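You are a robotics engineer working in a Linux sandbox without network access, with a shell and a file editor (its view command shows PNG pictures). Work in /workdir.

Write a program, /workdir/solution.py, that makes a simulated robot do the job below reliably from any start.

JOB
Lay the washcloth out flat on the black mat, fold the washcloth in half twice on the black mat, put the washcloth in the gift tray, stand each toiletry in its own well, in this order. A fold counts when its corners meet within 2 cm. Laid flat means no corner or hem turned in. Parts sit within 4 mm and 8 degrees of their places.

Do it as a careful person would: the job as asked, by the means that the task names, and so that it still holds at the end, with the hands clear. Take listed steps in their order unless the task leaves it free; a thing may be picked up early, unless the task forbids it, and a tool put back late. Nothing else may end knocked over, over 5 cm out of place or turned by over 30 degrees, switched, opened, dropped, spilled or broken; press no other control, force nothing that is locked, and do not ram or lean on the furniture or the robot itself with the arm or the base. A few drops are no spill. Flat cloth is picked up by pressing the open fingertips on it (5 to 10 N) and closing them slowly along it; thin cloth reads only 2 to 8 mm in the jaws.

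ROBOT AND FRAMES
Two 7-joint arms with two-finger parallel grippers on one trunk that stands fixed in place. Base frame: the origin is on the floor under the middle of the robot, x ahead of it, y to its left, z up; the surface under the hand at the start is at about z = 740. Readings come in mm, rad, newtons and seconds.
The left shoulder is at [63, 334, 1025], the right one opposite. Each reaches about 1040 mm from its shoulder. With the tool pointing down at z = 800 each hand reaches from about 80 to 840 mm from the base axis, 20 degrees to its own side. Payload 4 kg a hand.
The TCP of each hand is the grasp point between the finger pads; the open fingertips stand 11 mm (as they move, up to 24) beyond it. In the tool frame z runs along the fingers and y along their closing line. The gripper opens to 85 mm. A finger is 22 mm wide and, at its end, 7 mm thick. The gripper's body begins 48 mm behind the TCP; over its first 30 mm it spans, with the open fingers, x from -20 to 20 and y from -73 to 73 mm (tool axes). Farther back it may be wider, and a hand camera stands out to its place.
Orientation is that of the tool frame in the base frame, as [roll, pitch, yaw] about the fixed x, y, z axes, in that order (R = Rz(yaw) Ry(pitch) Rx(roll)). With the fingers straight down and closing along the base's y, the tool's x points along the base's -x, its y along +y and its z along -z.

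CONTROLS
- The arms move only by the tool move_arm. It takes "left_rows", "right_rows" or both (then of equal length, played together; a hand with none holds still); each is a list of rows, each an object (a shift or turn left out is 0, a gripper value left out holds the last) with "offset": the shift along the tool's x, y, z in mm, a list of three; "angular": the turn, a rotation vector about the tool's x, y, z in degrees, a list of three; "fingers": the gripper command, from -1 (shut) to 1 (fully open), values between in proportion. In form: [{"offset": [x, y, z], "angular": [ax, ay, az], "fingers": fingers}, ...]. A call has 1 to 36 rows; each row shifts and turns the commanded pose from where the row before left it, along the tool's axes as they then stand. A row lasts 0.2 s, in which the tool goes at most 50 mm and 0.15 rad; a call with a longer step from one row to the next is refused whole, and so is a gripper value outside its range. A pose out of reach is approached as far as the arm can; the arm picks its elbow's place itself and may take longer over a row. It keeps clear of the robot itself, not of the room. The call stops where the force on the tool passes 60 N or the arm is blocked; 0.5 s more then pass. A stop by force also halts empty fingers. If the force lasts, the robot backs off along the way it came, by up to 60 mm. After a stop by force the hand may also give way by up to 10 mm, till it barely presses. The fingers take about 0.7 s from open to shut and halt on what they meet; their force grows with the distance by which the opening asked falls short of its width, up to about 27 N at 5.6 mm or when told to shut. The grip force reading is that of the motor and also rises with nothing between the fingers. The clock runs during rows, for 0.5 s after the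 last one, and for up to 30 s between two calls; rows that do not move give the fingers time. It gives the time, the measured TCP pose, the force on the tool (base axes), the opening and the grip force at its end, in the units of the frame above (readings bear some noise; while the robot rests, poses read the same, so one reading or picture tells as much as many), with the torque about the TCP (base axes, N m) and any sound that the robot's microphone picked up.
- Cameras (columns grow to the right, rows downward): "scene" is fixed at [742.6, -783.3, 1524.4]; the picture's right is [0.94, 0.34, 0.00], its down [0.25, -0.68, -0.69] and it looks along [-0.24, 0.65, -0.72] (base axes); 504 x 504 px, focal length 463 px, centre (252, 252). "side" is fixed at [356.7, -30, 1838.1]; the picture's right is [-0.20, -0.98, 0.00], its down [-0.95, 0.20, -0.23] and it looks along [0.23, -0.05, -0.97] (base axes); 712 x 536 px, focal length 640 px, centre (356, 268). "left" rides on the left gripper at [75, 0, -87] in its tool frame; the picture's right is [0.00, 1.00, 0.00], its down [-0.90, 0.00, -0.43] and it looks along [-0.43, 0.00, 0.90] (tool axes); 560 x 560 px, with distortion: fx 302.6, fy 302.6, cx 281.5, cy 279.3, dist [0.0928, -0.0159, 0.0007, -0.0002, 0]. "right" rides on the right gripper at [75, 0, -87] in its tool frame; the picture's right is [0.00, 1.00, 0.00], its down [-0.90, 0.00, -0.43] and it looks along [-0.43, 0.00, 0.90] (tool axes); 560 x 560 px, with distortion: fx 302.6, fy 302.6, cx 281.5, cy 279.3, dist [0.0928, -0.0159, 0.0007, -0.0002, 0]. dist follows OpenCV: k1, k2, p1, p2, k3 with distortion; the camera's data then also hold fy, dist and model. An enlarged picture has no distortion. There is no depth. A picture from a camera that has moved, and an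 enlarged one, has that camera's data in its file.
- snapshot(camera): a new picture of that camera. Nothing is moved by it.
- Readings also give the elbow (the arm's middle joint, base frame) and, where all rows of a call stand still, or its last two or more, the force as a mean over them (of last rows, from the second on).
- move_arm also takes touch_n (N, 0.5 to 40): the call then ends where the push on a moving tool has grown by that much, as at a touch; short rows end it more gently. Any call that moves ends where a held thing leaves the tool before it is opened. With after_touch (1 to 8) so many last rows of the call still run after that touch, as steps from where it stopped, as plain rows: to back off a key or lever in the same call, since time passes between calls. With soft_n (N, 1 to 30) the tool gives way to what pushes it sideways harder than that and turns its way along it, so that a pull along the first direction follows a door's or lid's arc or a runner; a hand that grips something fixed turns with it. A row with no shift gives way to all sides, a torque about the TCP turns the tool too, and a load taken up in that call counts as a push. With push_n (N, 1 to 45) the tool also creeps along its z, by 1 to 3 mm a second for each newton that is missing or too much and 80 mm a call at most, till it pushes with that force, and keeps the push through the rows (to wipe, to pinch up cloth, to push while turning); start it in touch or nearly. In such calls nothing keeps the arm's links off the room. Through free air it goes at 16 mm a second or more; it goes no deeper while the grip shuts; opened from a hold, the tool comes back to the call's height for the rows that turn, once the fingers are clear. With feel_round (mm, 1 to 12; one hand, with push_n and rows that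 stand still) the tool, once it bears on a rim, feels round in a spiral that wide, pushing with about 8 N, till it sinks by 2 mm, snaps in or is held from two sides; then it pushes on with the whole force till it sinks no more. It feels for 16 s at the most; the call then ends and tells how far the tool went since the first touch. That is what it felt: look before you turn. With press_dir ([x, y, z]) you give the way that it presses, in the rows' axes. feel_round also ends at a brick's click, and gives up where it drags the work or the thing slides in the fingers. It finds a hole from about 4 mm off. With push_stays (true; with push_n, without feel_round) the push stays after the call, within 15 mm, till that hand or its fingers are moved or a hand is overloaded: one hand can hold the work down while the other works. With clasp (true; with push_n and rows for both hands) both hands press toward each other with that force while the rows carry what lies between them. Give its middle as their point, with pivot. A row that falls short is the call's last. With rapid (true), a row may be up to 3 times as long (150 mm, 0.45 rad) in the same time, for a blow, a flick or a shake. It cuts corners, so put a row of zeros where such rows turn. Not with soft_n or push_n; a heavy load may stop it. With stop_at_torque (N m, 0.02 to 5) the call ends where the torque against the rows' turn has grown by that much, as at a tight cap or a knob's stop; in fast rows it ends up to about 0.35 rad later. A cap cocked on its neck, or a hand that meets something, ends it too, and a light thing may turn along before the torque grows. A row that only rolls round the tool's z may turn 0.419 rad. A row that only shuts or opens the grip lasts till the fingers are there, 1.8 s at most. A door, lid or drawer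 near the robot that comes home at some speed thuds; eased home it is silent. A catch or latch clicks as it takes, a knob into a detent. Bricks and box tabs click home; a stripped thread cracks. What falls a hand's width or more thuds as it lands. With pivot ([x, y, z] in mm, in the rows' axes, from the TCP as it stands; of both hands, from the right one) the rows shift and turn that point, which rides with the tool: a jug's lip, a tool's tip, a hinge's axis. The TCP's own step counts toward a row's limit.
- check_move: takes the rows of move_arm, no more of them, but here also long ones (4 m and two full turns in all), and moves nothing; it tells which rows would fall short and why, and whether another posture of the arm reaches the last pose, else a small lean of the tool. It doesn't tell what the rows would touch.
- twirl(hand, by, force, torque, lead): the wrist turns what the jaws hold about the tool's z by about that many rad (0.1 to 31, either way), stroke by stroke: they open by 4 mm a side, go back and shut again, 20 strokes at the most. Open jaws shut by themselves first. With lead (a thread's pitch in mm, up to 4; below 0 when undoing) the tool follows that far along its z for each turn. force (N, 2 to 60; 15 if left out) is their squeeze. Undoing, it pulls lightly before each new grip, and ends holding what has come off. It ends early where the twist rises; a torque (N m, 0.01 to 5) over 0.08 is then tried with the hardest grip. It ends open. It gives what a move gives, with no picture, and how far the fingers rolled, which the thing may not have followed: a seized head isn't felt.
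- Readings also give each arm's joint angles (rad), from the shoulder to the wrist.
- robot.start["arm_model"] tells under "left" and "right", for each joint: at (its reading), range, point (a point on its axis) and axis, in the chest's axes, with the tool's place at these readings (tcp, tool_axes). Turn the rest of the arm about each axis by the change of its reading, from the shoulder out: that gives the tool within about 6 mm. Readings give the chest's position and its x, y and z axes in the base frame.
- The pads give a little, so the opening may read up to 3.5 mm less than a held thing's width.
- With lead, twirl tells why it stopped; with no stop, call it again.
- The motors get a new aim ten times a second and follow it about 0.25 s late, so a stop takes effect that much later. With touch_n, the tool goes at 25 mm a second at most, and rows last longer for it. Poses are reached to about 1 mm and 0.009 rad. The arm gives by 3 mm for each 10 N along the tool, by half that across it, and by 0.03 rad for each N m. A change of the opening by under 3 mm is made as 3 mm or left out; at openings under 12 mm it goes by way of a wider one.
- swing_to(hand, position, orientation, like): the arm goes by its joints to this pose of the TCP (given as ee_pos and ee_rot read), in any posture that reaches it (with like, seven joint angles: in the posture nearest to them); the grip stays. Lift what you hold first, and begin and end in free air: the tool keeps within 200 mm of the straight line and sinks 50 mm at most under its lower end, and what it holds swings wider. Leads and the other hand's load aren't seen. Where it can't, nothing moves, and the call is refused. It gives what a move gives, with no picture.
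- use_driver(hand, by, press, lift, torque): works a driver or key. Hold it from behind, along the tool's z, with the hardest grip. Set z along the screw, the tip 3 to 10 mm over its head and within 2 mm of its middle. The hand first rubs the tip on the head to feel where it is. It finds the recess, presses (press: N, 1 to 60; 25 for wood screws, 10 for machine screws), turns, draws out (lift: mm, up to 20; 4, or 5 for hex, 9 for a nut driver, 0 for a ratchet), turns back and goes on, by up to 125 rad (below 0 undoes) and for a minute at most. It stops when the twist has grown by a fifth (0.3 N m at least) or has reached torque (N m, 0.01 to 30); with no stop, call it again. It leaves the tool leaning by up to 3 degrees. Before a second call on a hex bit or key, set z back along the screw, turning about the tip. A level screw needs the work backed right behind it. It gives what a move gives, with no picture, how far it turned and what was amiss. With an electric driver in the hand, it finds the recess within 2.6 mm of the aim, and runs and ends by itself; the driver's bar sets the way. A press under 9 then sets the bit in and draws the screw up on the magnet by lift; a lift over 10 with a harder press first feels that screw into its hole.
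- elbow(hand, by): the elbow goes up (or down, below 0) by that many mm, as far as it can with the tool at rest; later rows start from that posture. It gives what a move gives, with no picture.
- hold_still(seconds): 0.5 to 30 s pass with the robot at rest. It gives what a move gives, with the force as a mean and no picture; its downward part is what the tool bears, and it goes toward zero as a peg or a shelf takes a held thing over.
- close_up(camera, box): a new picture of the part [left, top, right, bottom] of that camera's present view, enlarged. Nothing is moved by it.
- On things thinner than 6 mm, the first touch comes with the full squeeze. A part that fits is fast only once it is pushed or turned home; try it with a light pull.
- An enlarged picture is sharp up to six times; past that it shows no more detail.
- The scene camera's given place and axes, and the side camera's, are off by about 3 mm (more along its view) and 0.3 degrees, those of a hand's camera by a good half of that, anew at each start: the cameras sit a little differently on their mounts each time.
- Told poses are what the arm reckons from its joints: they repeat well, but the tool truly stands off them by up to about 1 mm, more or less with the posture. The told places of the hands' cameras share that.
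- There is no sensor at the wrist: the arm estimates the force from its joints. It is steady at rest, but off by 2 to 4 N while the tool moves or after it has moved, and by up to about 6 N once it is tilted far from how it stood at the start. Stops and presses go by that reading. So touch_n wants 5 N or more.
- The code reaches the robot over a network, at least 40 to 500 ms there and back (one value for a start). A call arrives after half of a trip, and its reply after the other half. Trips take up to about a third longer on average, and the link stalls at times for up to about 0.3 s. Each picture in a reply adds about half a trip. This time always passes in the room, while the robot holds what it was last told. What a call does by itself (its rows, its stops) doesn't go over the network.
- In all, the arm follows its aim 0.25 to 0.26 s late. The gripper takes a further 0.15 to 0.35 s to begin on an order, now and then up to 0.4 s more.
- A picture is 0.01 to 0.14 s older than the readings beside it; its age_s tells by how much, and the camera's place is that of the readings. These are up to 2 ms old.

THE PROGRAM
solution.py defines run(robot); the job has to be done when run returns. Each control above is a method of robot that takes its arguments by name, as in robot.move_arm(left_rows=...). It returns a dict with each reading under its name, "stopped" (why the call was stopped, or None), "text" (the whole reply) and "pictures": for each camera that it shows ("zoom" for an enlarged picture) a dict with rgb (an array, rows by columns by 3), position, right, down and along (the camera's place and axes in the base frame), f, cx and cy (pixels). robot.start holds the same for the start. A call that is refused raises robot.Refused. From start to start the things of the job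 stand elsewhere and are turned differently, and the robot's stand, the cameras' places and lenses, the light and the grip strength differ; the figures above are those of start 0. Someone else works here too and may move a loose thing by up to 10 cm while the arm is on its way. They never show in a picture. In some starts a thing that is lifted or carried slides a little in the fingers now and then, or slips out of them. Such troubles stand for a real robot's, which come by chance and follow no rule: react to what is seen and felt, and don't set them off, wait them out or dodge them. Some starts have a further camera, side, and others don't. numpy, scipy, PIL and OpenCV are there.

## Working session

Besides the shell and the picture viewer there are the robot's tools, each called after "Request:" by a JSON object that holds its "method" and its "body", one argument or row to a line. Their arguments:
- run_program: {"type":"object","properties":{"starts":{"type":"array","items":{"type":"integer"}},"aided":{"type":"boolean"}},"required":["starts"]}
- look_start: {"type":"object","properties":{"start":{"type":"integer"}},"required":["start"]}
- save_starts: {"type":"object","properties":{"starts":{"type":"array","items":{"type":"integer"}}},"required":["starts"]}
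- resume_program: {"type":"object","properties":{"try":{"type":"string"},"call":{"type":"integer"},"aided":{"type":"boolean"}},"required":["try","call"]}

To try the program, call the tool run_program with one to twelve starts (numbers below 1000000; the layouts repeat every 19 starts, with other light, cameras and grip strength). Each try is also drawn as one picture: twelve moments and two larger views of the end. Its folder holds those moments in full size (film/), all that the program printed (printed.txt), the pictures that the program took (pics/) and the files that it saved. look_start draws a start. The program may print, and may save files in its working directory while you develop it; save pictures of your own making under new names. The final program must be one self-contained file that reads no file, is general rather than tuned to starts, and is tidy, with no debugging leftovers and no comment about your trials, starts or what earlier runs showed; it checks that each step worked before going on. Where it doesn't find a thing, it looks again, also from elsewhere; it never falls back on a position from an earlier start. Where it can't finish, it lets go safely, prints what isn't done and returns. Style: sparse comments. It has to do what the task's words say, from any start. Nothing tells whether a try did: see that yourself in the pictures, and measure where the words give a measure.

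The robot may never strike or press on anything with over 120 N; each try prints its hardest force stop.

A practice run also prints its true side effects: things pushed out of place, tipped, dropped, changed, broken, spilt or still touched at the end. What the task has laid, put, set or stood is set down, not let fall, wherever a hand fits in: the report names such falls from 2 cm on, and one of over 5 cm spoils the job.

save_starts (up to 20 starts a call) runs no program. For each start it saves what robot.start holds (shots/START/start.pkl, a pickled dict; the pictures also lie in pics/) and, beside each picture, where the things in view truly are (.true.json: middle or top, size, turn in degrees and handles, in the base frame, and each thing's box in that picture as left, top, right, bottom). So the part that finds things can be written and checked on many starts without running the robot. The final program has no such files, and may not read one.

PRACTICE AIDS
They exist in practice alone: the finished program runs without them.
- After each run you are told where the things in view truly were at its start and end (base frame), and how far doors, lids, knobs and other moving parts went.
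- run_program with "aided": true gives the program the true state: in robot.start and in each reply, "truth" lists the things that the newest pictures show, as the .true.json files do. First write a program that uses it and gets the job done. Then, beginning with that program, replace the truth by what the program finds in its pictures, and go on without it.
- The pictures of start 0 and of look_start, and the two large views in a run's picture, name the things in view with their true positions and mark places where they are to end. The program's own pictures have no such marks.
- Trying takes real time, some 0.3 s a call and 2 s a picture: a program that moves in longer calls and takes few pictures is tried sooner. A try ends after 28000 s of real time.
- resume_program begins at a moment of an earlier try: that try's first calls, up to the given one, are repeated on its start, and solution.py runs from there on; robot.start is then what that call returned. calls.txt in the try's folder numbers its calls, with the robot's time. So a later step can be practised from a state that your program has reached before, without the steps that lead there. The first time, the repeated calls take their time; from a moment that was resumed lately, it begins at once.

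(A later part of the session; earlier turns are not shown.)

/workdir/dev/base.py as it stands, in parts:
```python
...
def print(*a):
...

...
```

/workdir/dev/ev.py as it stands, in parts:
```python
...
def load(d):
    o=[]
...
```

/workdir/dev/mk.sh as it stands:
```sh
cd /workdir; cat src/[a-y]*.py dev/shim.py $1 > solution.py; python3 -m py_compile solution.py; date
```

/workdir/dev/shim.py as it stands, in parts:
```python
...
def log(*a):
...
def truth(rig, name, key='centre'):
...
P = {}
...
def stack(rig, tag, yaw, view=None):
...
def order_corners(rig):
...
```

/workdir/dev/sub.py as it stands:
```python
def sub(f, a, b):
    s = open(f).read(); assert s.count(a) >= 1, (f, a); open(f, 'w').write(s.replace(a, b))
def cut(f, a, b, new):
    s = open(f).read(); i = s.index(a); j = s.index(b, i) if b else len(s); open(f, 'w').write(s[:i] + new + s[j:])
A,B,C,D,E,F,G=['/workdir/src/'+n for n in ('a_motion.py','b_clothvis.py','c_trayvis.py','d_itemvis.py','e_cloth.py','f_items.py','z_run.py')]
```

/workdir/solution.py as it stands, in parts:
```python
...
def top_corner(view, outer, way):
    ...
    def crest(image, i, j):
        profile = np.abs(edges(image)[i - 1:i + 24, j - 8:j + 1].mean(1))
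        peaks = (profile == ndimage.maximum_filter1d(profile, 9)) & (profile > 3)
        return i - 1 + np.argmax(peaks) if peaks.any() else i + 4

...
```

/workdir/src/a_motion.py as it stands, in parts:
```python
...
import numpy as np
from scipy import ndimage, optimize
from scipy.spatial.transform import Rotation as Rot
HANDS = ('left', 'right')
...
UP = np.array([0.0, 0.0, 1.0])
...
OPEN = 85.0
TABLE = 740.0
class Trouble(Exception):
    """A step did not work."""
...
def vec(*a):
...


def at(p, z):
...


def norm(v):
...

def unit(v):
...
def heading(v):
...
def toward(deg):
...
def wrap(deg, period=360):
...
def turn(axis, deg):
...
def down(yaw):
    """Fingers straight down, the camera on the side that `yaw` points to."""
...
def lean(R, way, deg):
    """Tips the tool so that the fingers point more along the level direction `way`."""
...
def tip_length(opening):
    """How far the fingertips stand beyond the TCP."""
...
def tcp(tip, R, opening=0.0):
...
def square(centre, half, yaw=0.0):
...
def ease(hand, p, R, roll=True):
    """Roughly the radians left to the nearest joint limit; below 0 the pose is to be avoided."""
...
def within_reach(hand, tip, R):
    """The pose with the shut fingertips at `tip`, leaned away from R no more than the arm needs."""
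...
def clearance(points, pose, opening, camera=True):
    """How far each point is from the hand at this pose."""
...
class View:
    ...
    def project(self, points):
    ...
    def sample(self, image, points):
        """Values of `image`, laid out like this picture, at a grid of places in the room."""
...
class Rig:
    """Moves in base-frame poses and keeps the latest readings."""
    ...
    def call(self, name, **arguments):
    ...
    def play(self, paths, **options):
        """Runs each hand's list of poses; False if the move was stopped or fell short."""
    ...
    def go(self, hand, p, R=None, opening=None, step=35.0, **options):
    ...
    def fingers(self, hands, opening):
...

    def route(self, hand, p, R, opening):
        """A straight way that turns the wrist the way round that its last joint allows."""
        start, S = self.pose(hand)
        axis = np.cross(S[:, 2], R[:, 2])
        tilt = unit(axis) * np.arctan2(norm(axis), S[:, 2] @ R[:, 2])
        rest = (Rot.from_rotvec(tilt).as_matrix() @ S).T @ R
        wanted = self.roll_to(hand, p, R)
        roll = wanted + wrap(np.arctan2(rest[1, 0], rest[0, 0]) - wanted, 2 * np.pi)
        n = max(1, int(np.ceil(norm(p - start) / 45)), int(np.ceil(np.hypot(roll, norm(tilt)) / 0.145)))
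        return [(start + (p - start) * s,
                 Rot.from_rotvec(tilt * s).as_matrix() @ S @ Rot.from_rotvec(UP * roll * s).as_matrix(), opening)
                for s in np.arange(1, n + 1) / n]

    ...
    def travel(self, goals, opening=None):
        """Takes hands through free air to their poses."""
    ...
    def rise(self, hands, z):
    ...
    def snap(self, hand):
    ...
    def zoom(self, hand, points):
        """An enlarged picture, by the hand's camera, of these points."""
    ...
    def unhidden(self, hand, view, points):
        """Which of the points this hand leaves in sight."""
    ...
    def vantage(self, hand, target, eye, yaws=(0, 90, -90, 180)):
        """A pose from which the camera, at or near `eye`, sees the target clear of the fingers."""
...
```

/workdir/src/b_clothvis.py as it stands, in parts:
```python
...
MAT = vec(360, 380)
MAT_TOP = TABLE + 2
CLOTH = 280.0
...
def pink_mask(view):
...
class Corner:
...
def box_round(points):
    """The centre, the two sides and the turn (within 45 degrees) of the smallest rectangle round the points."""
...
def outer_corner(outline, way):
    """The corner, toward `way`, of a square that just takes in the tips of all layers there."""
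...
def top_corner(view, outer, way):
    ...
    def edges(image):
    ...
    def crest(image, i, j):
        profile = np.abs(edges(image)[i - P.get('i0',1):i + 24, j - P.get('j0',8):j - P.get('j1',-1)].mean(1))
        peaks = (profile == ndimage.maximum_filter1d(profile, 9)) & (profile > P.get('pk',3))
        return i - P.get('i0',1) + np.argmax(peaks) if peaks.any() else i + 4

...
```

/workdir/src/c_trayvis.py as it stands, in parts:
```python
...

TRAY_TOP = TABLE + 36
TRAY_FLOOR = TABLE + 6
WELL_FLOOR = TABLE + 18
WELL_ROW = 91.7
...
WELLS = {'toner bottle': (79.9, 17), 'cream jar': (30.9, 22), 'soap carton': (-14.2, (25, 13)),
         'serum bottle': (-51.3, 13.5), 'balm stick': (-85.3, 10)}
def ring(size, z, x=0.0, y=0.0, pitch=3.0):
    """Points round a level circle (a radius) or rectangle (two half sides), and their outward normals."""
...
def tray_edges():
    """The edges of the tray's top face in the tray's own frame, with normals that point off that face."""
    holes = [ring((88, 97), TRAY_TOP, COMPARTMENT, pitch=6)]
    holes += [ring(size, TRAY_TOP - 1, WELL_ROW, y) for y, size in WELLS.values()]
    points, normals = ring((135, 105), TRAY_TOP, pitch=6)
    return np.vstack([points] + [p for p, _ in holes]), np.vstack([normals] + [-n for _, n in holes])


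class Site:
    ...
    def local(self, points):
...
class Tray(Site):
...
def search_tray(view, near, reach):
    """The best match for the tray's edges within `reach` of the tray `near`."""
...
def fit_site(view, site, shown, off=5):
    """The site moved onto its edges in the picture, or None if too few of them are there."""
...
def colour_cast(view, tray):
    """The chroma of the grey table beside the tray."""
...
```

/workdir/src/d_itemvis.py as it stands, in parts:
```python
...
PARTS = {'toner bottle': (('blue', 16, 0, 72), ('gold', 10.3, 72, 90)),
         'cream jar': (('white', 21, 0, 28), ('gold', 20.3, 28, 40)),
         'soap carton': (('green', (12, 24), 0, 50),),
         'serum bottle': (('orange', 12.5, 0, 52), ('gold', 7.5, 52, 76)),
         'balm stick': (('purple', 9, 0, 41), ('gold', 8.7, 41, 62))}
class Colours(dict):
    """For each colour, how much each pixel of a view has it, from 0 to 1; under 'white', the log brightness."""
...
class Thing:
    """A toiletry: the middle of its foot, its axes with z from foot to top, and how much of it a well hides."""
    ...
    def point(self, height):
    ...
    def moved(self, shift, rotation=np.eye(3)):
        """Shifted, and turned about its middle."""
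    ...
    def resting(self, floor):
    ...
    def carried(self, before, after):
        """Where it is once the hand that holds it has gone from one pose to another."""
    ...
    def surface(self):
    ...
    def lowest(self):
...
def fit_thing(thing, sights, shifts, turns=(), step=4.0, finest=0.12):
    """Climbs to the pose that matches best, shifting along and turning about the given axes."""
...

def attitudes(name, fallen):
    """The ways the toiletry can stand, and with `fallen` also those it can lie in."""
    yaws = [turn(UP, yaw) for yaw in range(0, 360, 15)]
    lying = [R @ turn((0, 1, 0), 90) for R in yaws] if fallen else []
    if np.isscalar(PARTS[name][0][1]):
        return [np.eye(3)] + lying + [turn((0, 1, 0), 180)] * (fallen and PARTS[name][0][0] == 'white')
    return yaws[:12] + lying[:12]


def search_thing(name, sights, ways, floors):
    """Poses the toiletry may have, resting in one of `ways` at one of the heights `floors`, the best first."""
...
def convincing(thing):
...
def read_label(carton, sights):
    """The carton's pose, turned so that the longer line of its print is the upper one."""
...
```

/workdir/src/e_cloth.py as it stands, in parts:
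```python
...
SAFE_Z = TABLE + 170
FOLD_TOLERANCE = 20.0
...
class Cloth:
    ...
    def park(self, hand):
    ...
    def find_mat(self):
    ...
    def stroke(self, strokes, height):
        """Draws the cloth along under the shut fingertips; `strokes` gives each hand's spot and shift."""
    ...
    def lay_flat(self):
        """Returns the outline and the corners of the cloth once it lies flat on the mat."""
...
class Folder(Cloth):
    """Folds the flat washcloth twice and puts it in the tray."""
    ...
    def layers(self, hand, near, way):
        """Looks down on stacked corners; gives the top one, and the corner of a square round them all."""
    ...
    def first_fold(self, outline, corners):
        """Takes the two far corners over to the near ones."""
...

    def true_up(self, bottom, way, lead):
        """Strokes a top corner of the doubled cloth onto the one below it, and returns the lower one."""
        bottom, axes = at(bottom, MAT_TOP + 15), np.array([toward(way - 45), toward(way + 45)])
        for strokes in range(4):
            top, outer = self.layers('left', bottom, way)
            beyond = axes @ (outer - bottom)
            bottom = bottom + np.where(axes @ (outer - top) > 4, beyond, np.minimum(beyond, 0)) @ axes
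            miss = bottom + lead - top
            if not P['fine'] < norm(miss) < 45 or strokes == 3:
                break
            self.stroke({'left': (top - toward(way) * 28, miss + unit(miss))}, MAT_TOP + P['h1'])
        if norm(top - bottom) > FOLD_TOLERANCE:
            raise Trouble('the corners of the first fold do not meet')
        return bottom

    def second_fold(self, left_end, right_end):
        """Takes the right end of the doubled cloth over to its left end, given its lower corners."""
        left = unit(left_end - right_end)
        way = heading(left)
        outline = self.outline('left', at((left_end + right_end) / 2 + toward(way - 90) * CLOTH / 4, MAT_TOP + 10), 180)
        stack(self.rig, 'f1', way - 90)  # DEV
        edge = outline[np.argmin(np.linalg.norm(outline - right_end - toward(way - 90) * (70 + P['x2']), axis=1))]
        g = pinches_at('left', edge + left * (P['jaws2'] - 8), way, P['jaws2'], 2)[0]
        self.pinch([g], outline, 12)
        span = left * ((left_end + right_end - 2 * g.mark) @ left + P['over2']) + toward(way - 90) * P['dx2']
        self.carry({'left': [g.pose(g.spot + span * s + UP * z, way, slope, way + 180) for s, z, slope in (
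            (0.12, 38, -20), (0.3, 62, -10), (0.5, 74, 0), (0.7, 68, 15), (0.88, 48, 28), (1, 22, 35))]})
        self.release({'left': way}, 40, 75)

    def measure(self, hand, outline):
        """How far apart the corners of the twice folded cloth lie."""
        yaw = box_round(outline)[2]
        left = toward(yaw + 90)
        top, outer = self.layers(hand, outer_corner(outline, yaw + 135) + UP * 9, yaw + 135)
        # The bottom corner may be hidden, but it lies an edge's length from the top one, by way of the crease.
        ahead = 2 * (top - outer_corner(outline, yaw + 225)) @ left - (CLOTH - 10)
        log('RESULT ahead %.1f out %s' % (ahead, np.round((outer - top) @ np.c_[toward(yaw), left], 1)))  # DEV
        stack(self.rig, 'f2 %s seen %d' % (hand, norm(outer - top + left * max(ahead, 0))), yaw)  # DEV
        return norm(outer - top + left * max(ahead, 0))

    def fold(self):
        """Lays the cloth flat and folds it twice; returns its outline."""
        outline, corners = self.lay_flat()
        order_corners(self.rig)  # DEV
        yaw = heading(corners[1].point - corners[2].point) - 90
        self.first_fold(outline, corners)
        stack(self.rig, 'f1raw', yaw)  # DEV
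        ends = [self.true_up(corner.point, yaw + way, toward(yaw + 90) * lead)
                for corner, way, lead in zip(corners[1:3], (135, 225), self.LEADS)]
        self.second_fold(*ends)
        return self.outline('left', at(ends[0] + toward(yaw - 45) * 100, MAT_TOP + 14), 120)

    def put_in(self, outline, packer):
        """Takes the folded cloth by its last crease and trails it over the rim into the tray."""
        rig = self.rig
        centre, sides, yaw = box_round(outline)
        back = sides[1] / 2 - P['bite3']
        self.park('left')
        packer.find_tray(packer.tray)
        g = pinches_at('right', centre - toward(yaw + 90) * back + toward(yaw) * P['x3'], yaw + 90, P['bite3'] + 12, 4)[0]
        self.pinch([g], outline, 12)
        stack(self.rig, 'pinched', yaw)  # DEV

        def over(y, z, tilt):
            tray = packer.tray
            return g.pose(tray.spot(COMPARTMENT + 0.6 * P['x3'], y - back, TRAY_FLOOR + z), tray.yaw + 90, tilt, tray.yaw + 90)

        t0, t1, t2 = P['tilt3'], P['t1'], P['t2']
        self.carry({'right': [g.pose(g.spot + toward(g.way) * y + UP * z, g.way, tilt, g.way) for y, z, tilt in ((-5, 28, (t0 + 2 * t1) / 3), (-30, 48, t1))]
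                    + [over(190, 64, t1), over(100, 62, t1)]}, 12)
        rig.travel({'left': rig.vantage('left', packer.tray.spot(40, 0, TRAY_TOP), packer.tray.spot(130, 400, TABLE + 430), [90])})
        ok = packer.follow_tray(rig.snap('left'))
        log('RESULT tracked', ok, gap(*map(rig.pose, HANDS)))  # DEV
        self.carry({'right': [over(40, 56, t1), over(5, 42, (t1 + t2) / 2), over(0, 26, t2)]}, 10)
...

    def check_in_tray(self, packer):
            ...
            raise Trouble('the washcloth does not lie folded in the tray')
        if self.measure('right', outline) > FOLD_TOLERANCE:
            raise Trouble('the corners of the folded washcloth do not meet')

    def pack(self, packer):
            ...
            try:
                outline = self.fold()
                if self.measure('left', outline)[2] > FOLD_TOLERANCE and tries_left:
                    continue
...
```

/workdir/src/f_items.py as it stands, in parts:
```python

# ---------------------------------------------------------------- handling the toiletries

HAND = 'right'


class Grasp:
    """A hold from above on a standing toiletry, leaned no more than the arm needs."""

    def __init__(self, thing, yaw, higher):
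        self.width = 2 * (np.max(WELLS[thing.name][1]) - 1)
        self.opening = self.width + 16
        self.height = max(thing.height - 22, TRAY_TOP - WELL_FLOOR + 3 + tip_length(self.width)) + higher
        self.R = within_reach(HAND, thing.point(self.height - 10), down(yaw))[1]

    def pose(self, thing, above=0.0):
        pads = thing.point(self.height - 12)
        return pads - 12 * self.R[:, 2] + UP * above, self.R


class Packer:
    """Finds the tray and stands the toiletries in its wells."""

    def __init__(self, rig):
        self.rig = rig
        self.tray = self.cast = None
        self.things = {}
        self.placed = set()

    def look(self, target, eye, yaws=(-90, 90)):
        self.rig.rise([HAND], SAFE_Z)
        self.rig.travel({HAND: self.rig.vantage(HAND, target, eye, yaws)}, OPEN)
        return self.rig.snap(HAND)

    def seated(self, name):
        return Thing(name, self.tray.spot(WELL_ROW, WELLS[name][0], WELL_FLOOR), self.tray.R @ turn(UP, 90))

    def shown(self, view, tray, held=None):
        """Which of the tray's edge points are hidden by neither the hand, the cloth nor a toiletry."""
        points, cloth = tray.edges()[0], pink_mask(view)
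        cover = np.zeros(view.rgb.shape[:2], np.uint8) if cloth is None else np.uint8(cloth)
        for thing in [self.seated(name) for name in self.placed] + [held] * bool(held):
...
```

```bash
cd /workdir/dev && python3 - <<'EOF'
from sub import *
sub(B, "[i - P.get('i0',1):i + 24, j - P.get('j0',8):j - P.get('j1',-1)]", "[i - 1:i + 24, j - 20:j - 8]")
sub(B, "return i - P.get('i0',1) + np.argmax(peaks)", "return i - 1 + np.argmax(peaks)")
sub(B, "(profile > P.get('pk',3))", "(profile > 3)")
cut(E, "    def true_up(", "    def second_fold(", '''    def true_up(self, bottom, way, lead):
        """Strokes a top corner of the doubled cloth onto the one below it."""
        bottom = at(bottom, MAT_TOP + 15)
        for strokes in range(4):
            top = self.layers('left', bottom, way)[0]
            miss = bottom + lead - top
            if not P['fine'] < norm(miss) < 45 or strokes == 3:
                break
            self.stroke({'left': (top - toward(way) * 28, miss + unit(miss))}, MAT_TOP + P['h1'])
        if norm(top - bottom) > FOLD_TOLERANCE:
            raise Trouble('the corners of the first fold do not meet')

''')
cut(E, "    def measure(", "    def put_in(", '''    def measure(self, hand, outline):
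        """The top corner of the twice folded cloth, how far it juts past the bottom one, and the spread of all four."""
        yaw = box_round(outline)[2]
        left = toward(yaw + 90)
        top, outer = self.layers(hand, outer_corner(outline, yaw + 135) + UP * 9, yaw + 135)
        # The bottom corner may be hidden, but it lies an edge's length from the top one, by way of the crease.
        jut = 2 * (top - outer_corner(outline, yaw + 225)) @ left - (CLOTH - 11)
        spread = outer - top + left * max(jut, 0)
        stack(self.rig, 'f2 %s seen %d jut %d' % (hand, norm(spread), jut), yaw)  # DEV
        return top, jut, spread

    def fold(self):
        """Lays the cloth flat and folds it twice; returns its outline and how far apart its corners lie."""
        outline, corners = self.lay_flat()
        order_corners(self.rig)  # DEV
        ends = [corner.point for corner in corners[1:3]]
        left = unit(ends[0] - ends[1])
        yaw = heading(left) - 90
        self.first_fold(outline, corners)
        stack(self.rig, 'f1raw', yaw)  # DEV
        for end, way, lead in zip(ends, (135, 225), self.LEADS):
            self.true_up(end, yaw + way, left * lead)
        self.second_fold(*ends)
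        for strokes in range(4):
            outline = self.outline('left', at(ends[0] + toward(yaw - 45) * 100, MAT_TOP + 14), 120)
            top, jut, spread = self.measure('left', outline)
            miss = spread - left * (spread @ left + jut + 1)
            if not P['fine2'] < norm(miss) < 35 or strokes == 3:
                return outline, norm(spread)
            log('RESULT stroke', miss[:2])  # DEV
            self.stroke({'left': (top - toward(yaw + 135) * 32, miss)}, MAT_TOP + P['h2'])

''')
sub(E, """                outline = self.fold()
                if self.measure('left', outline)[2] > FOLD_TOLERANCE and tries_left:""", """                outline, spread = self.fold()
                if spread > FOLD_TOLERANCE and tries_left:""")
sub(E, "if self.measure('right', outline) > FOLD_TOLERANCE:", "if norm(self.measure('right', outline)[2]) > FOLD_TOLERANCE - 1:")
sub(E, "COMPARTMENT + 0.6 * P['x3'], y - back,", "COMPARTMENT + 0.6 * P['x3'], y - back + 2,")

open(F, 'w').write('''

# ---------------------------------------------------------------- handling the toiletries

HAND = 'right'
LEVEL = np.eye(3)[:2]


class Grasp:
    """A hold from above on a standing toiletry, leaned no more than the arm needs."""

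    def __init__(self, thing, yaw, higher):
        self.width = thing.size[1]
        self.opening = self.width + 16
        self.height = max(thing.height - 22, TRAY_TOP - WELL_FLOOR + 3 + tip_length(self.width)) + higher
        self.R = within_reach(HAND, thing.point(self.height - 10), down(yaw))[1]

    def pose(self, thing, above=0.0):
        pads = thing.point(self.height - 12)
        return pads - 12 * self.R[:, 2] + UP * above, self.R


def holding(pose, thing, goal):
    """The pose at which a hand that holds the thing from `pose` has brought it to `goal`."""
    rotation = goal.R @ thing.R.T
    return goal.foot + rotation @ (pose[0] - thing.foot), rotation @ pose[1]


def raised(pose, by):
    return pose[0] + UP * by, pose[1]


def reachable(pose):
    return within_reach(HAND, pose[0] + tip_length(0) * pose[1][:, 2], pose[1])


class Finder:
    """Keeps track of the tray and the toiletries."""

    def __init__(self, rig):
        self.rig = rig
        self.tray = self.cast = None
        self.things = {}
        self.placed, self.handled = set(), set()

    def look(self, target, eye):
        self.rig.rise([HAND], SAFE_Z)
        self.rig.travel({HAND: self.rig.vantage(HAND, target, eye, (-90, 90))}, OPEN)
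        return self.rig.snap(HAND)

    def seated(self, name):
        return Thing(name, self.tray.spot(WELL_ROW, WELLS[name][0], WELL_FLOOR), self.tray.R @ turn(UP, 90),
                     TRAY_TOP - WELL_FLOOR)

    def over_tray(self, points, margin=0.0):
        return np.all(np.abs(self.tray.local(points)[..., :2]) < TRAY / 2 + margin, -1)

    def shown(self, view, tray, held=None):
        """Which of the tray's edge points are hidden by neither the hand, the cloth nor a toiletry."""
        points, cloth = tray.edges()[0], pink_mask(view)
        cover = np.zeros(view.rgb.shape[:2], np.uint8) if cloth is None else np.uint8(cloth)
        for thing in [self.seated(name) for name in self.placed] + [held] * bool(held):
            cv2.fillConvexPoly(cover, cv2.convexHull(np.int32(view.project(thing.surface()))), 1)
        return (self.rig.unhidden(HAND, view, points)
                & (view.sample(cv2.dilate(cover, None, iterations=5), points[None])[0] == 0))

    def track_tray(self, view, held=None, reach=0):
        tray = search_tray(view, self.tray, reach) if reach else self.tray
        tray = fit_site(view, tray, self.shown(view, tray, held))
        self.tray = tray or self.tray
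        return tray is not None

    def follow_tray(self, view, held=None):
        return self.track_tray(view, held) or self.track_tray(view, held, 130)

    def find_tray(self):
        near = self.tray
        for x, y in ((0, 0), (100, -120), (-100, -120), (0, 120), (0, -300)):
            self.tray = near.moved(x, y, 0)
            view = self.look(self.tray.spot(0, -30, TRAY_TOP), self.tray.spot(-20, -50, TRAY_TOP + 420))
            if self.track_tray(view, reach=200):
                self.cast = colour_cast(view, self.tray)
                P['cast'] = self.cast  # DEV
                return
        self.tray = near
        raise Trouble('the tray was not found')

    def calibrate(self):
        """Learns the camera's errors by turning the hand over the wells."""
        def sight(view):
            return (self.tray, self.shown(view, self.tray)) if self.follow_tray(view) else (None, None)

        for higher in (0, 40):
            if self.rig.calibrate(HAND, [within_reach(HAND, self.tray.spot(WELL_ROW, 0, TRAY_TOP + z + higher), down(yaw))
                                         for yaw, z in ((-90, 126), (0, 101), (90, 86))], sight):
                break

    def in_well(self, name, sights):
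        seated = self.seated(name)
        seen = fit_thing(seated, sights, LEVEL, step=2, finest=0.25)
        log('RESULT well', name[:4], (seen.foot - seated.foot)[:2], seen.score, seen.quality)  # DEV
        return convincing(seen) and norm(seen.foot - seated.foot) < 3.5

    def check_wells(self):
        """Looks at the wells from two sides, and notes which toiletries stand in theirs."""
        self.find_tray()
        sights = []
        for x in (-100, 70):
            view = self.look(self.tray.spot(WELL_ROW, 0, TRAY_TOP), self.tray.spot(WELL_ROW + x, 0, TRAY_TOP + 300))
            self.track_tray(view)
            sights.append(Colours(view, self.cast))
        self.placed = {name for name in WELLS if self.in_well(name, sights)}

    def identify(self, name, sights):
        found = search_thing(name, sights, attitudes(name), (TABLE, TRAY_TOP - 6))
        return max(found, key=lambda thing: thing.score + 0.04 * thing.upright, default=None)

    def survey(self):
        """Finds the toiletries that are not in their wells."""
        self.things, sights = {}, []
        wanted = [name for name in WELLS if name not in self.placed]
        for target, eye in (((60, -160), (-30, -250)), ((90, -160), (150, -250)), ((60, -140), (60, -120)),
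                            ((-120, -60), (-190, -160)), ((250, -100), (210, -200)), ((60, 40), (150, 0)),
                            ((60, 40), (-60, 0)), ((60, -350), (0, -350)), ((60, -350), (140, -350))):
            view = self.look(self.tray.spot(*target, TABLE), self.tray.spot(*eye, TABLE + 440))
            sights.append(Colours(view, self.cast))
            for earlier, name in itertools.product(sights[-3:-1], wanted):
                thing = name not in self.things and self.identify(name, [earlier, sights[-1]])
                if thing:
                    self.things[name] = thing.resting(TABLE) if thing.lowest() < TABLE + 12 else thing
            if len(self.things) == len(wanted):
                break
        log('RESULT survey', len(sights), [(n[:4], t.quality) for n, t in self.things.items()])  # DEV

    def inspect(self, thing):
        """Looks closely, from three sides, at a toiletry that may lie or lean anyhow."""
        sights = []
        for angle in (180, 60, -60):
            self.rig.rise([HAND], SAFE_Z)
            eye = at(thing.middle + toward(angle) * 110, TABLE + 290)
            self.rig.travel({HAND: self.rig.vantage(HAND, thing.middle, eye, (-90, 90))}, OPEN)
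            sights.append(Colours(self.rig.zoom(HAND, square(thing.middle, 85)), self.cast))
        seen = self.identify(thing.name, sights)
        if seen is None:
            raise Trouble(f'the {thing.name} is no longer where it was seen')
        free = fit_thing(fit_thing(seen, sights, np.eye(3), seen.R.T), sights, np.eye(3), seen.R.T, 2)
        if abs(seen.lowest() - TABLE) < 5 and free.R[:, 2] @ seen.R[:, 2] > 0.98:
            free = seen.resting(TABLE)
        thing = self.things[thing.name] = free if free.round else read_label(free, sights)
        log_thing(self.rig, 'inspect', thing)  # DEV
        return thing

    def spot_thing(self, thing, reach):
        """Looks again at a toiletry; None if it is not within about `reach` of where it was."""
        sights = [Colours(self.rig.zoom(HAND, np.vstack([square(thing.middle, reach + 40), thing.surface()])), self.cast)]
        found = [fit_thing(thing, sights, LEVEL, [UP], 2)]
        if reach > 20:
            ways = [R for R in attitudes(thing.name) if R[2, 2] > 0.5]
            found += search_thing(thing.name, sights, ways, [thing.lowest()])
        best = max(found, key=lambda t: t.score * convincing(t) * (norm(t.foot - thing.foot) < reach + 15))
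        log_thing(self.rig, 'spot', best)  # DEV
        return best if convincing(best) else None


class Packer(Finder):
    """Stands the toiletries in their wells."""

    def obstacles(self, name):
        others = [self.seated(n) for n in self.placed] + [t for n, t in self.things.items() if n != name]
        return np.vstack([self.tray.edges()[0]] + [thing.surface() for thing in others])

    def choose_grasp(self, thing):
        obstacles = self.obstacles(thing.name)
        far = self.tray.local(thing.foot)[0] > 170

        def merit(grasp):
            p, R = grasp.pose(thing)
            ahead = self.tray.R[:, 0] @ R
            return (min(clearance(obstacles, (p, R), grasp.opening).min(), 16) / 4 + 10 * min(0.06, ease(HAND, p, R))
                    - 8 * abs(R[2, 1]) - 2 * abs(R[2, 0]) - grasp.height / 12 - abs(wrap(heading(R[:, 0]) + 90)) / 400
                    - far * (2 * max(0, ahead[0]) + 0.5 * abs(ahead[1])))

        yaws = range(0, 360, 15) if thing.round else heading(thing.R[:, 0]) + vec(0, 180)
        return max((Grasp(thing, yaw, higher) for yaw in yaws for higher in (0, 17 * (not thing.round))), key=merit)

    def pick(self, name):
        """Closes in on a standing toiletry, looking again at each stage, and takes hold of it."""
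        rig, thing = self.rig, self.things[name]
        for _ in range(4):
            grasp = self.choose_grasp(thing)
            rig.rise([HAND], SAFE_Z)
            rig.travel({HAND: within_reach(HAND, at(thing.foot, max(SAFE_Z - 24, thing.point(thing.height + 70)[2])),
                                           grasp.R)}, grasp.opening)
            for above, reach in ((thing.height - grasp.height + 34, 100), (0, 10), (None, 10)):
                before, thing = thing, self.spot_thing(thing, reach)
                if thing is None and reach > 20:
                    raise Trouble(f'the {name} is no longer where it was seen')
                if thing is None or norm(thing.foot - before.foot) > (10 if reach > 20 else 3):
                    thing = self.things[name] = thing or before
                    break
                if above is None:
                    return self.close_on(before, grasp.height - 12, grasp.width)
                if not rig.go(HAND, *grasp.pose(thing, above), **({} if above else {'touch_n': 7})):
                    break
        raise Trouble(f'the hand did not get round the {name}')

    def grip(self, name, width):
        self.handled.add(name)
        self.rig.fingers([HAND], 0)
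        if abs(self.rig.width(HAND) - width) > 3.5:
            raise Trouble(f'the {name} is not held squarely')

    def close_on(self, thing, height, width):
        """Grips a standing toiletry at this height, and returns it as the pads have squared it."""
        self.grip(thing.name, width)
        p, R = self.rig.pose(HAND)
        axis = unit(np.cross(R[:, 1], np.cross(thing.R[:, 2], R[:, 1])))
        pads = thing.point(height)
        pads -= R[:, 1] * ((pads - p) @ R[:, 1])
        return Thing(thing.name, pads - axis * height, np.c_[np.cross(R[:, 1], axis), R[:, 1], axis])

    def bear(self, name, poses, **options):
        """Takes the held toiletry gently through these poses of the hand; False if the hand was stopped."""
        width = self.rig.width(HAND)
        for pose in poses:
            done = self.rig.play({HAND: self.rig.route(HAND, *pose, None, 18)}, **options)
            if self.rig.width(HAND) < width - 3 or 'left the tool' in str(self.rig.state['stopped']):
                raise Trouble(f'the {name} slipped out of the fingers')
            if not done and self.rig.state['stopped']:
                return False
        return True

    def way_round(self, thing, goal):
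        """A waypoint for the foot of a carried toiletry: low, clear of the others, and not over the cloth."""
        obstacles = self.obstacles(thing.name)
        obstacles = obstacles[obstacles[:, 2] > TRAY_TOP + 4]
        obstacles = obstacles[~self.over_tray(obstacles) | (self.tray.local(obstacles)[:, 1] < self.tray.local(goal)[1])]
        choices = []
        for via in [(thing.foot + goal) / 2] + [self.tray.spot(x, y, 0) for x in range(-148, 183, 30) for y in range(-280, -110, 25)]:
            path = np.vstack([np.linspace(thing.foot, via, 25), np.linspace(via, goal, 25)])
            near = spatial.distance.cdist(obstacles[:, :2], path[:, :2]).min(1) < thing.size[1] / 2 + 26
            z = obstacles[near, 2].max(initial=TRAY_TOP) + 16
            toll = 1 + self.over_tray(path, 15) * (1 + 3 * (self.tray.local(path)[:, 0] < WELL_ROW - 20))
            choices.append((np.linalg.norm(np.diff(path[:, :2], axis=0), axis=1) @ toll[1:] + 6 * z, at(via, z)))
        return min(choices, key=lambda choice: choice[0])[1]

    def insert(self, held, hold, over):
        """Lowers the held toiletry, which is above its well, till it stands on the floor of it."""
        rig = self.rig

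        def now():
            return held.carried(hold, rig.pose(HAND))

        before = self.seated(held.name).foot
        if not self.follow_tray(rig.snap(HAND), now()) or norm(self.seated(held.name).foot - before) > 15:
            return False
        self.bear(held.name, [over(TRAY_TOP + 14)])
        self.track_tray(rig.zoom(HAND, np.vstack([square(at(now().foot, TRAY_TOP), 65), now().surface()])), now())
        self.bear(held.name, [over(WELL_FLOOR - 8)], touch_n=7)
        log('RESULT depth', held.name[:4], now().foot - self.seated(held.name).foot)  # DEV
        if now().foot[2] > TRAY_TOP - 7:
            rig.call('move_arm', right_rows=[{}] * 4, push_n=8, feel_round=5, press_dir=(-rig.pose(HAND)[1][2]).tolist())
            log('RESULT felt', now().foot - self.seated(held.name).foot)  # DEV
        return now().foot[2] < TRAY_TOP - 6

    def place(self, held):
        """Carries the held toiletry to its well; if it will not go in, sets it down again where it stood."""
        rig, name = self.rig, held.name
        hold = rig.pose(HAND)

        def over(z):
            seated = self.seated(name)
            return raised(holding(hold, held, seated), z - seated.foot[2])

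        via = self.way_round(held, self.seated(name).foot)
        end = over(via[2])
        way = [raised(hold, 12), reachable(raised(hold, via[2] - held.foot[2])),
               reachable((end[0] + at(via - self.seated(name).foot, 0), end[1])), end]
        passed = list(itertools.takewhile(lambda pose: self.bear(name, [pose]), way))
        if len(passed) < len(way) or not self.insert(held, hold, over):
            self.bear(name, passed[::-1])
            self.bear(name, [raised(hold, -5)], touch_n=7)
            raise Trouble(f'the {name} did not go into its well')
        self.let_go()
        self.placed.add(name)
        del self.things[name]
        view = rig.snap(HAND)
        if not (self.follow_tray(view) and self.in_well(name, [Colours(view, self.cast)])):
            raise Trouble(f'the {name} does not stand in its well')

    def let_go(self):
        self.rig.fingers([HAND], min(OPEN, self.rig.width(HAND) + 14))
        self.rig.rise([HAND], SAFE_Z + 20)

    def side_holds(self, thing):
        """The poses, each with its width, in which the hand could take a toiletry that lies or leans."""
        if not thing.round:
            lines = [(thing.R[:, k], thing.size[k]) for k in range(3)]
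        elif abs(thing.R[2, 2]) > 0.98:
            lines = [(unit(np.cross(thing.R[:, 2], toward(a))), thing.size[0]) for a in range(0, 180, 30)]
        else:
            lines = [(unit(np.cross(thing.R[:, 2], UP)), thing.size[0]), (thing.R[:, 2], thing.height)]
        by_wells = self.over_tray(thing.middle) and self.tray.local(thing.middle)[0] > WELL_ROW - 40
        floor = max(thing.lowest(), TRAY_TOP * by_wells)
        for (line, width), sign, tilt in itertools.product(lines, (1, -1), range(-55, 56, 5)):
            if abs(line[2]) < 0.5 and width < OPEN - 8:
                along = turn(line, tilt) @ unit(line * line[2] - UP)
                R = np.c_[np.cross(sign * line, along), sign * line, along]
                tip = thing.middle + along * 9
                tip += UP * max(0, floor + 2.5 + 11 * abs(R[2, 0]) + (width / 2 + 14) * abs(line[2]) - tip[2])
                if (tip - thing.middle) @ along > 0:
                    yield (tcp(tip, R, width), R), width

    def plan_righting(self, thing):
        """A hold and a goal on the table: standing if the hand has room for the turn, else lying so that it will."""
        bounds = [self.tray.spot(200 + 0.3 * z, y, TABLE + z) for y in range(-100, 400, 25) for z in range(0, 280, 20)]
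        bounds += [self.tray.spot(x, -440, TABLE + z) for x in range(-100, 350, 25) for z in range(0, 210, 20)]
        bounds = [point for point in bounds if norm((point - thing.middle)[:2]) > 90]
        obstacles = np.vstack([self.obstacles(thing.name)[::2], bounds])

        def room(pose, width):
            bulges = pose[0][2] + np.array([(100, 0, -72), (-45, 0, -78)]) @ pose[1][2]
            free = min(15, 150 * ease(HAND, *pose), 150 * ease(HAND, *raised(pose, 90)), bulges.min() - TABLE - 8)
            return min(free, clearance(obstacles, pose, width + 12).min() - 1) if free > 0 else free - 1

        spots = [self.tray.spot(x, y, TABLE) for x in range(-90, 121, 70) for y in (-175, -225)] + [at(thing.middle, TABLE)]
        spots = [spot for spot in spots if not self.over_tray(spot) and np.linalg.norm((obstacles - spot)[:, :2], axis=1).min() > 60]
        spots = sorted(spots, key=lambda spot: norm(spot - thing.middle))[:4] + [self.tray.spot(-50, 250, MAT_TOP)]
        holds = sorted(((room(*hold), *hold) for hold in self.side_holds(thing)), key=lambda h: 6 * h[1][1][2, 2] - h[0])
        plans = []
        for k, (free, pose, width) in enumerate(holds):
            line = pose[1][:, 1]
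            endwise = abs(line @ thing.R[:, 2]) > 0.5
            top = -pose[1][:, 2] if endwise else thing.R[:, 2]
            pitches = [0] * (k < 4) if endwise else [0] * (free > 0) + [90, -90] * (k < 4)
            for pitch, yaw in itertools.product(pitches, range(0, 360, 30)):
                rotation = turn(UP, yaw) @ turn((0, 1, 0), pitch) @ np.array([np.cross(line, top), line, top])
                if (rotation @ pose[1])[2, 2] > -0.55:
                    continue
                for spot in spots:
                    goal = thing.moved(spot - thing.middle, rotation).resting(spot[2])
                    rooms = [room(holding(pose, thing, goal), width)]
                    if not goal.upright:
                        R = lean(down(heading(-goal.R[:, 2])), -goal.R[:, 2], 55)
                        rooms.append(room((tcp(goal.middle + UP * 4, R, thing.size[1]), R), thing.size[1]))
                    merit = free + sum(rooms) + 40 * goal.upright - norm(spot - thing.middle) / 25
                    if min(rooms) > 2:
                        plans.append((merit, pose, width, goal))
        if not plans:
            raise Trouble(f'there is no room to stand the {thing.name} up')
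        log('RESULT plan', len(plans), holds[0][0], max(p[0] for p in plans))  # DEV
        return max(plans, key=lambda plan: plan[0])[1:]

    def shift(self, thing, pose, width, goal):
        """Takes a toiletry with the hand at this pose and sets it down as `goal`."""
        rig, name = self.rig, thing.name
        opening = min(OPEN, width + 12)
        rig.rise([HAND], SAFE_Z)
        rig.travel({HAND: reachable(raised(pose, SAFE_Z - pose[0][2]))}, opening)
        rig.travel({HAND: raised(pose, 70)}, opening)
        seen = self.spot_thing(thing, 10)
        if seen is None or norm(seen.middle - thing.middle) > 8:
            raise Trouble(f'the {name} is no longer where it was seen')
        pose, thing = holding(pose, thing, seen), seen
        rig.go(HAND, *raised(pose, 45))
        rig.go(HAND, *pose, touch_n=7)
        if norm(rig.pose(HAND)[0] - pose[0]) > 5:
            return self.coax(thing)
        self.grip(name, width)
        hold = rig.pose(HAND)
        end = holding(hold, thing, goal)
        obstacles = self.obstacles(name)
        near = spatial.distance.cdist(obstacles[:, :2], np.linspace(hold[0], end[0], 30)[:, :2]).min(1) < 150
        z = obstacles[near, 2].max(initial=TABLE) + 65
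        out = thing.R[:, 2] if thing.R[2, 2] > 0.7 else UP
        self.bear(name, [(hold[0] + out * 22, hold[1])] + [reachable((at(p, z), R)) for p, R in (hold, end)] + [raised(end, 20)])
        self.bear(name, [raised(end, -8)], touch_n=6)
        self.let_go()
        self.things[name] = goal

    def coax(self, thing):
        """With the shut fingertips on its top, draws a toiletry away from what leaves the fingers no room."""
        rig, obstacles = self.rig, self.obstacles(thing.name)
        away = at(thing.middle - obstacles[np.argmin(np.linalg.norm(obstacles - thing.middle, axis=1))], 0)
        R = max((down(heading(away) + a) for a in (0, 180)), key=lambda R: ease(HAND, thing.middle, R))
        top = within_reach(HAND, at(thing.middle + unit(away) * 4, thing.surface()[:, 2].max()), R)
        rig.rise([HAND], SAFE_Z)
        rig.travel({HAND: reachable(raised(top, SAFE_Z - top[0][2]))}, 0)
        rig.go(HAND, *raised(top, 30))
        rig.go(HAND, *raised(top, -10), touch_n=5)
        rig.go(HAND, rig.pose(HAND)[0] + unit(away) * 25, step=3, touch_n=12)
        rig.rise([HAND], SAFE_Z)
        log('RESULT coaxed')  # DEV

    def stand_up(self, name):
        """Sees to it that the toiletry stands upright on the table."""
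        thing = self.things[name]
        if thing.upright and thing.lowest() < TABLE + 1 and name not in self.handled:
            return
        for _ in range(6):
            thing = self.inspect(self.things[name])
            if thing.upright and thing.lowest() < TABLE + 5:
                return
            self.shift(thing, *self.plan_righting(thing))
        raise Trouble(f'the {name} could not be stood up')

    def pack(self):
        """Places the toiletries one by one, and looks at everything anew after each mishap."""
        mishaps = dict.fromkeys(WELLS, 0)
        for _ in range(12):
            self.survey()
            if not self.things:
                break
            for name in sorted(self.things, key=lambda n: (mishaps[n] - 2 * self.over_tray(self.things[n].middle), -WELLS[n][0])):
                try:
                    self.stand_up(name)
                    self.place(self.pick(name))
                except Trouble as trouble:
                    log('TROUBLE', trouble)  # DEV
                    mishaps[name] += 1
                    self.let_go()
                    break
            self.check_wells()
            if len(self.placed) == len(WELLS):
                return
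        raise Trouble('not in their wells: ' + ', '.join(name for name in WELLS if name not in self.placed))
''')
sub(A, "from scipy import ndimage, optimize", "from scipy import ndimage, optimize, spatial")
sub(A, "    def route(self, hand, p, R, opening):", "    def route(self, hand, p, R, opening, step=45.0):")
sub(A, "norm(p - start) / 45)", "norm(p - start) / step)")
sub(C, "TRAY_TOP = TABLE + 36\n", "TRAY = vec(270, 210)\nTRAY_TOP = TABLE + 36\n")
sub(C, "ring((135, 105), TRAY_TOP", "ring(TRAY / 2, TRAY_TOP")
sub(D, '''def attitudes(name, fallen):
    """The ways the toiletry can stand, and with `fallen` also those it can lie in."""''', '''def attitudes(name):
    """The ways the toiletry can stand or lie."""''')
sub(D, "for R in yaws] if fallen else []", "for R in yaws]")
sub(D, "(fallen and PARTS[name][0][0] == 'white')", "(PARTS[name][0][0] == 'white')")
sub(E, "packer.find_tray(packer.tray)", "packer.find_tray()")
open('shim.py','a').write('''
def log_thing(rig, tag, th):
    t = truth(rig, th.name)
    log('THING' if tag == 'spot' else 'RESULT', tag, th.name[:4], th.middle, 'tilt %d' % np.degrees(np.arccos(np.clip(th.R[2, 2], -1, 1))), 'q', th.score, th.quality, *(() if not t else ('err', th.middle - t['centre'], 'tilt', t['tilt'])))
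P.update(h0=7, inset=53, fine=4, h1=9, jaws2=60, x2=-10, over2=13.5, dx2=2, bite3=44, x3=-10, step3=17, tilt3=20, t1=-15, t2=-8, fine2=6, h2=16)
''')
open(G,'w').write('''

# ---------------------------------------------------------------- the job

def run(robot):
    rig = Rig(robot)
    folder, packer = Folder(rig), Packer(rig)
    undone = ['folding the washcloth and putting it in the tray', 'standing the toiletries in their wells']
    try:
        folder.find_mat()
        folder.park('left')
        packer.tray = Tray(*folder.spot(0, -(MAT[1] + TRAY[1]) / 2, 0)[:2], folder.mat.yaw)
        packer.find_tray()
        packer.calibrate()
        folder.pack(packer)
        undone.pop(0)
        packer.pack()
    except (Trouble, robot.Refused) as trouble:
        print(f'Not done: {"; ".join(undone)} ({trouble}).')
    rig.rise(HANDS, SAFE_Z)
''')
EOF
cd ..; sh dev/mk.sh src/z_run.py; python3 -c "import solution"; grep -h -m1 -B1 "left the tool" runs/016_start21/log.txt | cut -c1-200; python3 - <<'EOF'
import sys; sys.path.insert(0,'/workdir/dev')
from ev import load
print({str(m['stopped']) for m in load('/workdir/runs/016_start21') if m['kind']=='miss'})
EOF
```

```text
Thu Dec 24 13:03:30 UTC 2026
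#61 move_ t=93.5 r=149 | R [600.0,-122.5,838.4] F[-0.2,-0.9,-1.8] w11.5 g2 | soap [636,-120,752,90]
   >> stopped in row 14 (right hand): the held thing left the tool
{"stopped in row 2 (right hand): the force on the tool changed by as much as was asked; the commanded pose now lies on the row's line, as far along as the tool got", 'None', 'stopped in row 14 (right hand): the held thing left the tool; the commanded pose is now the measured one'}
```

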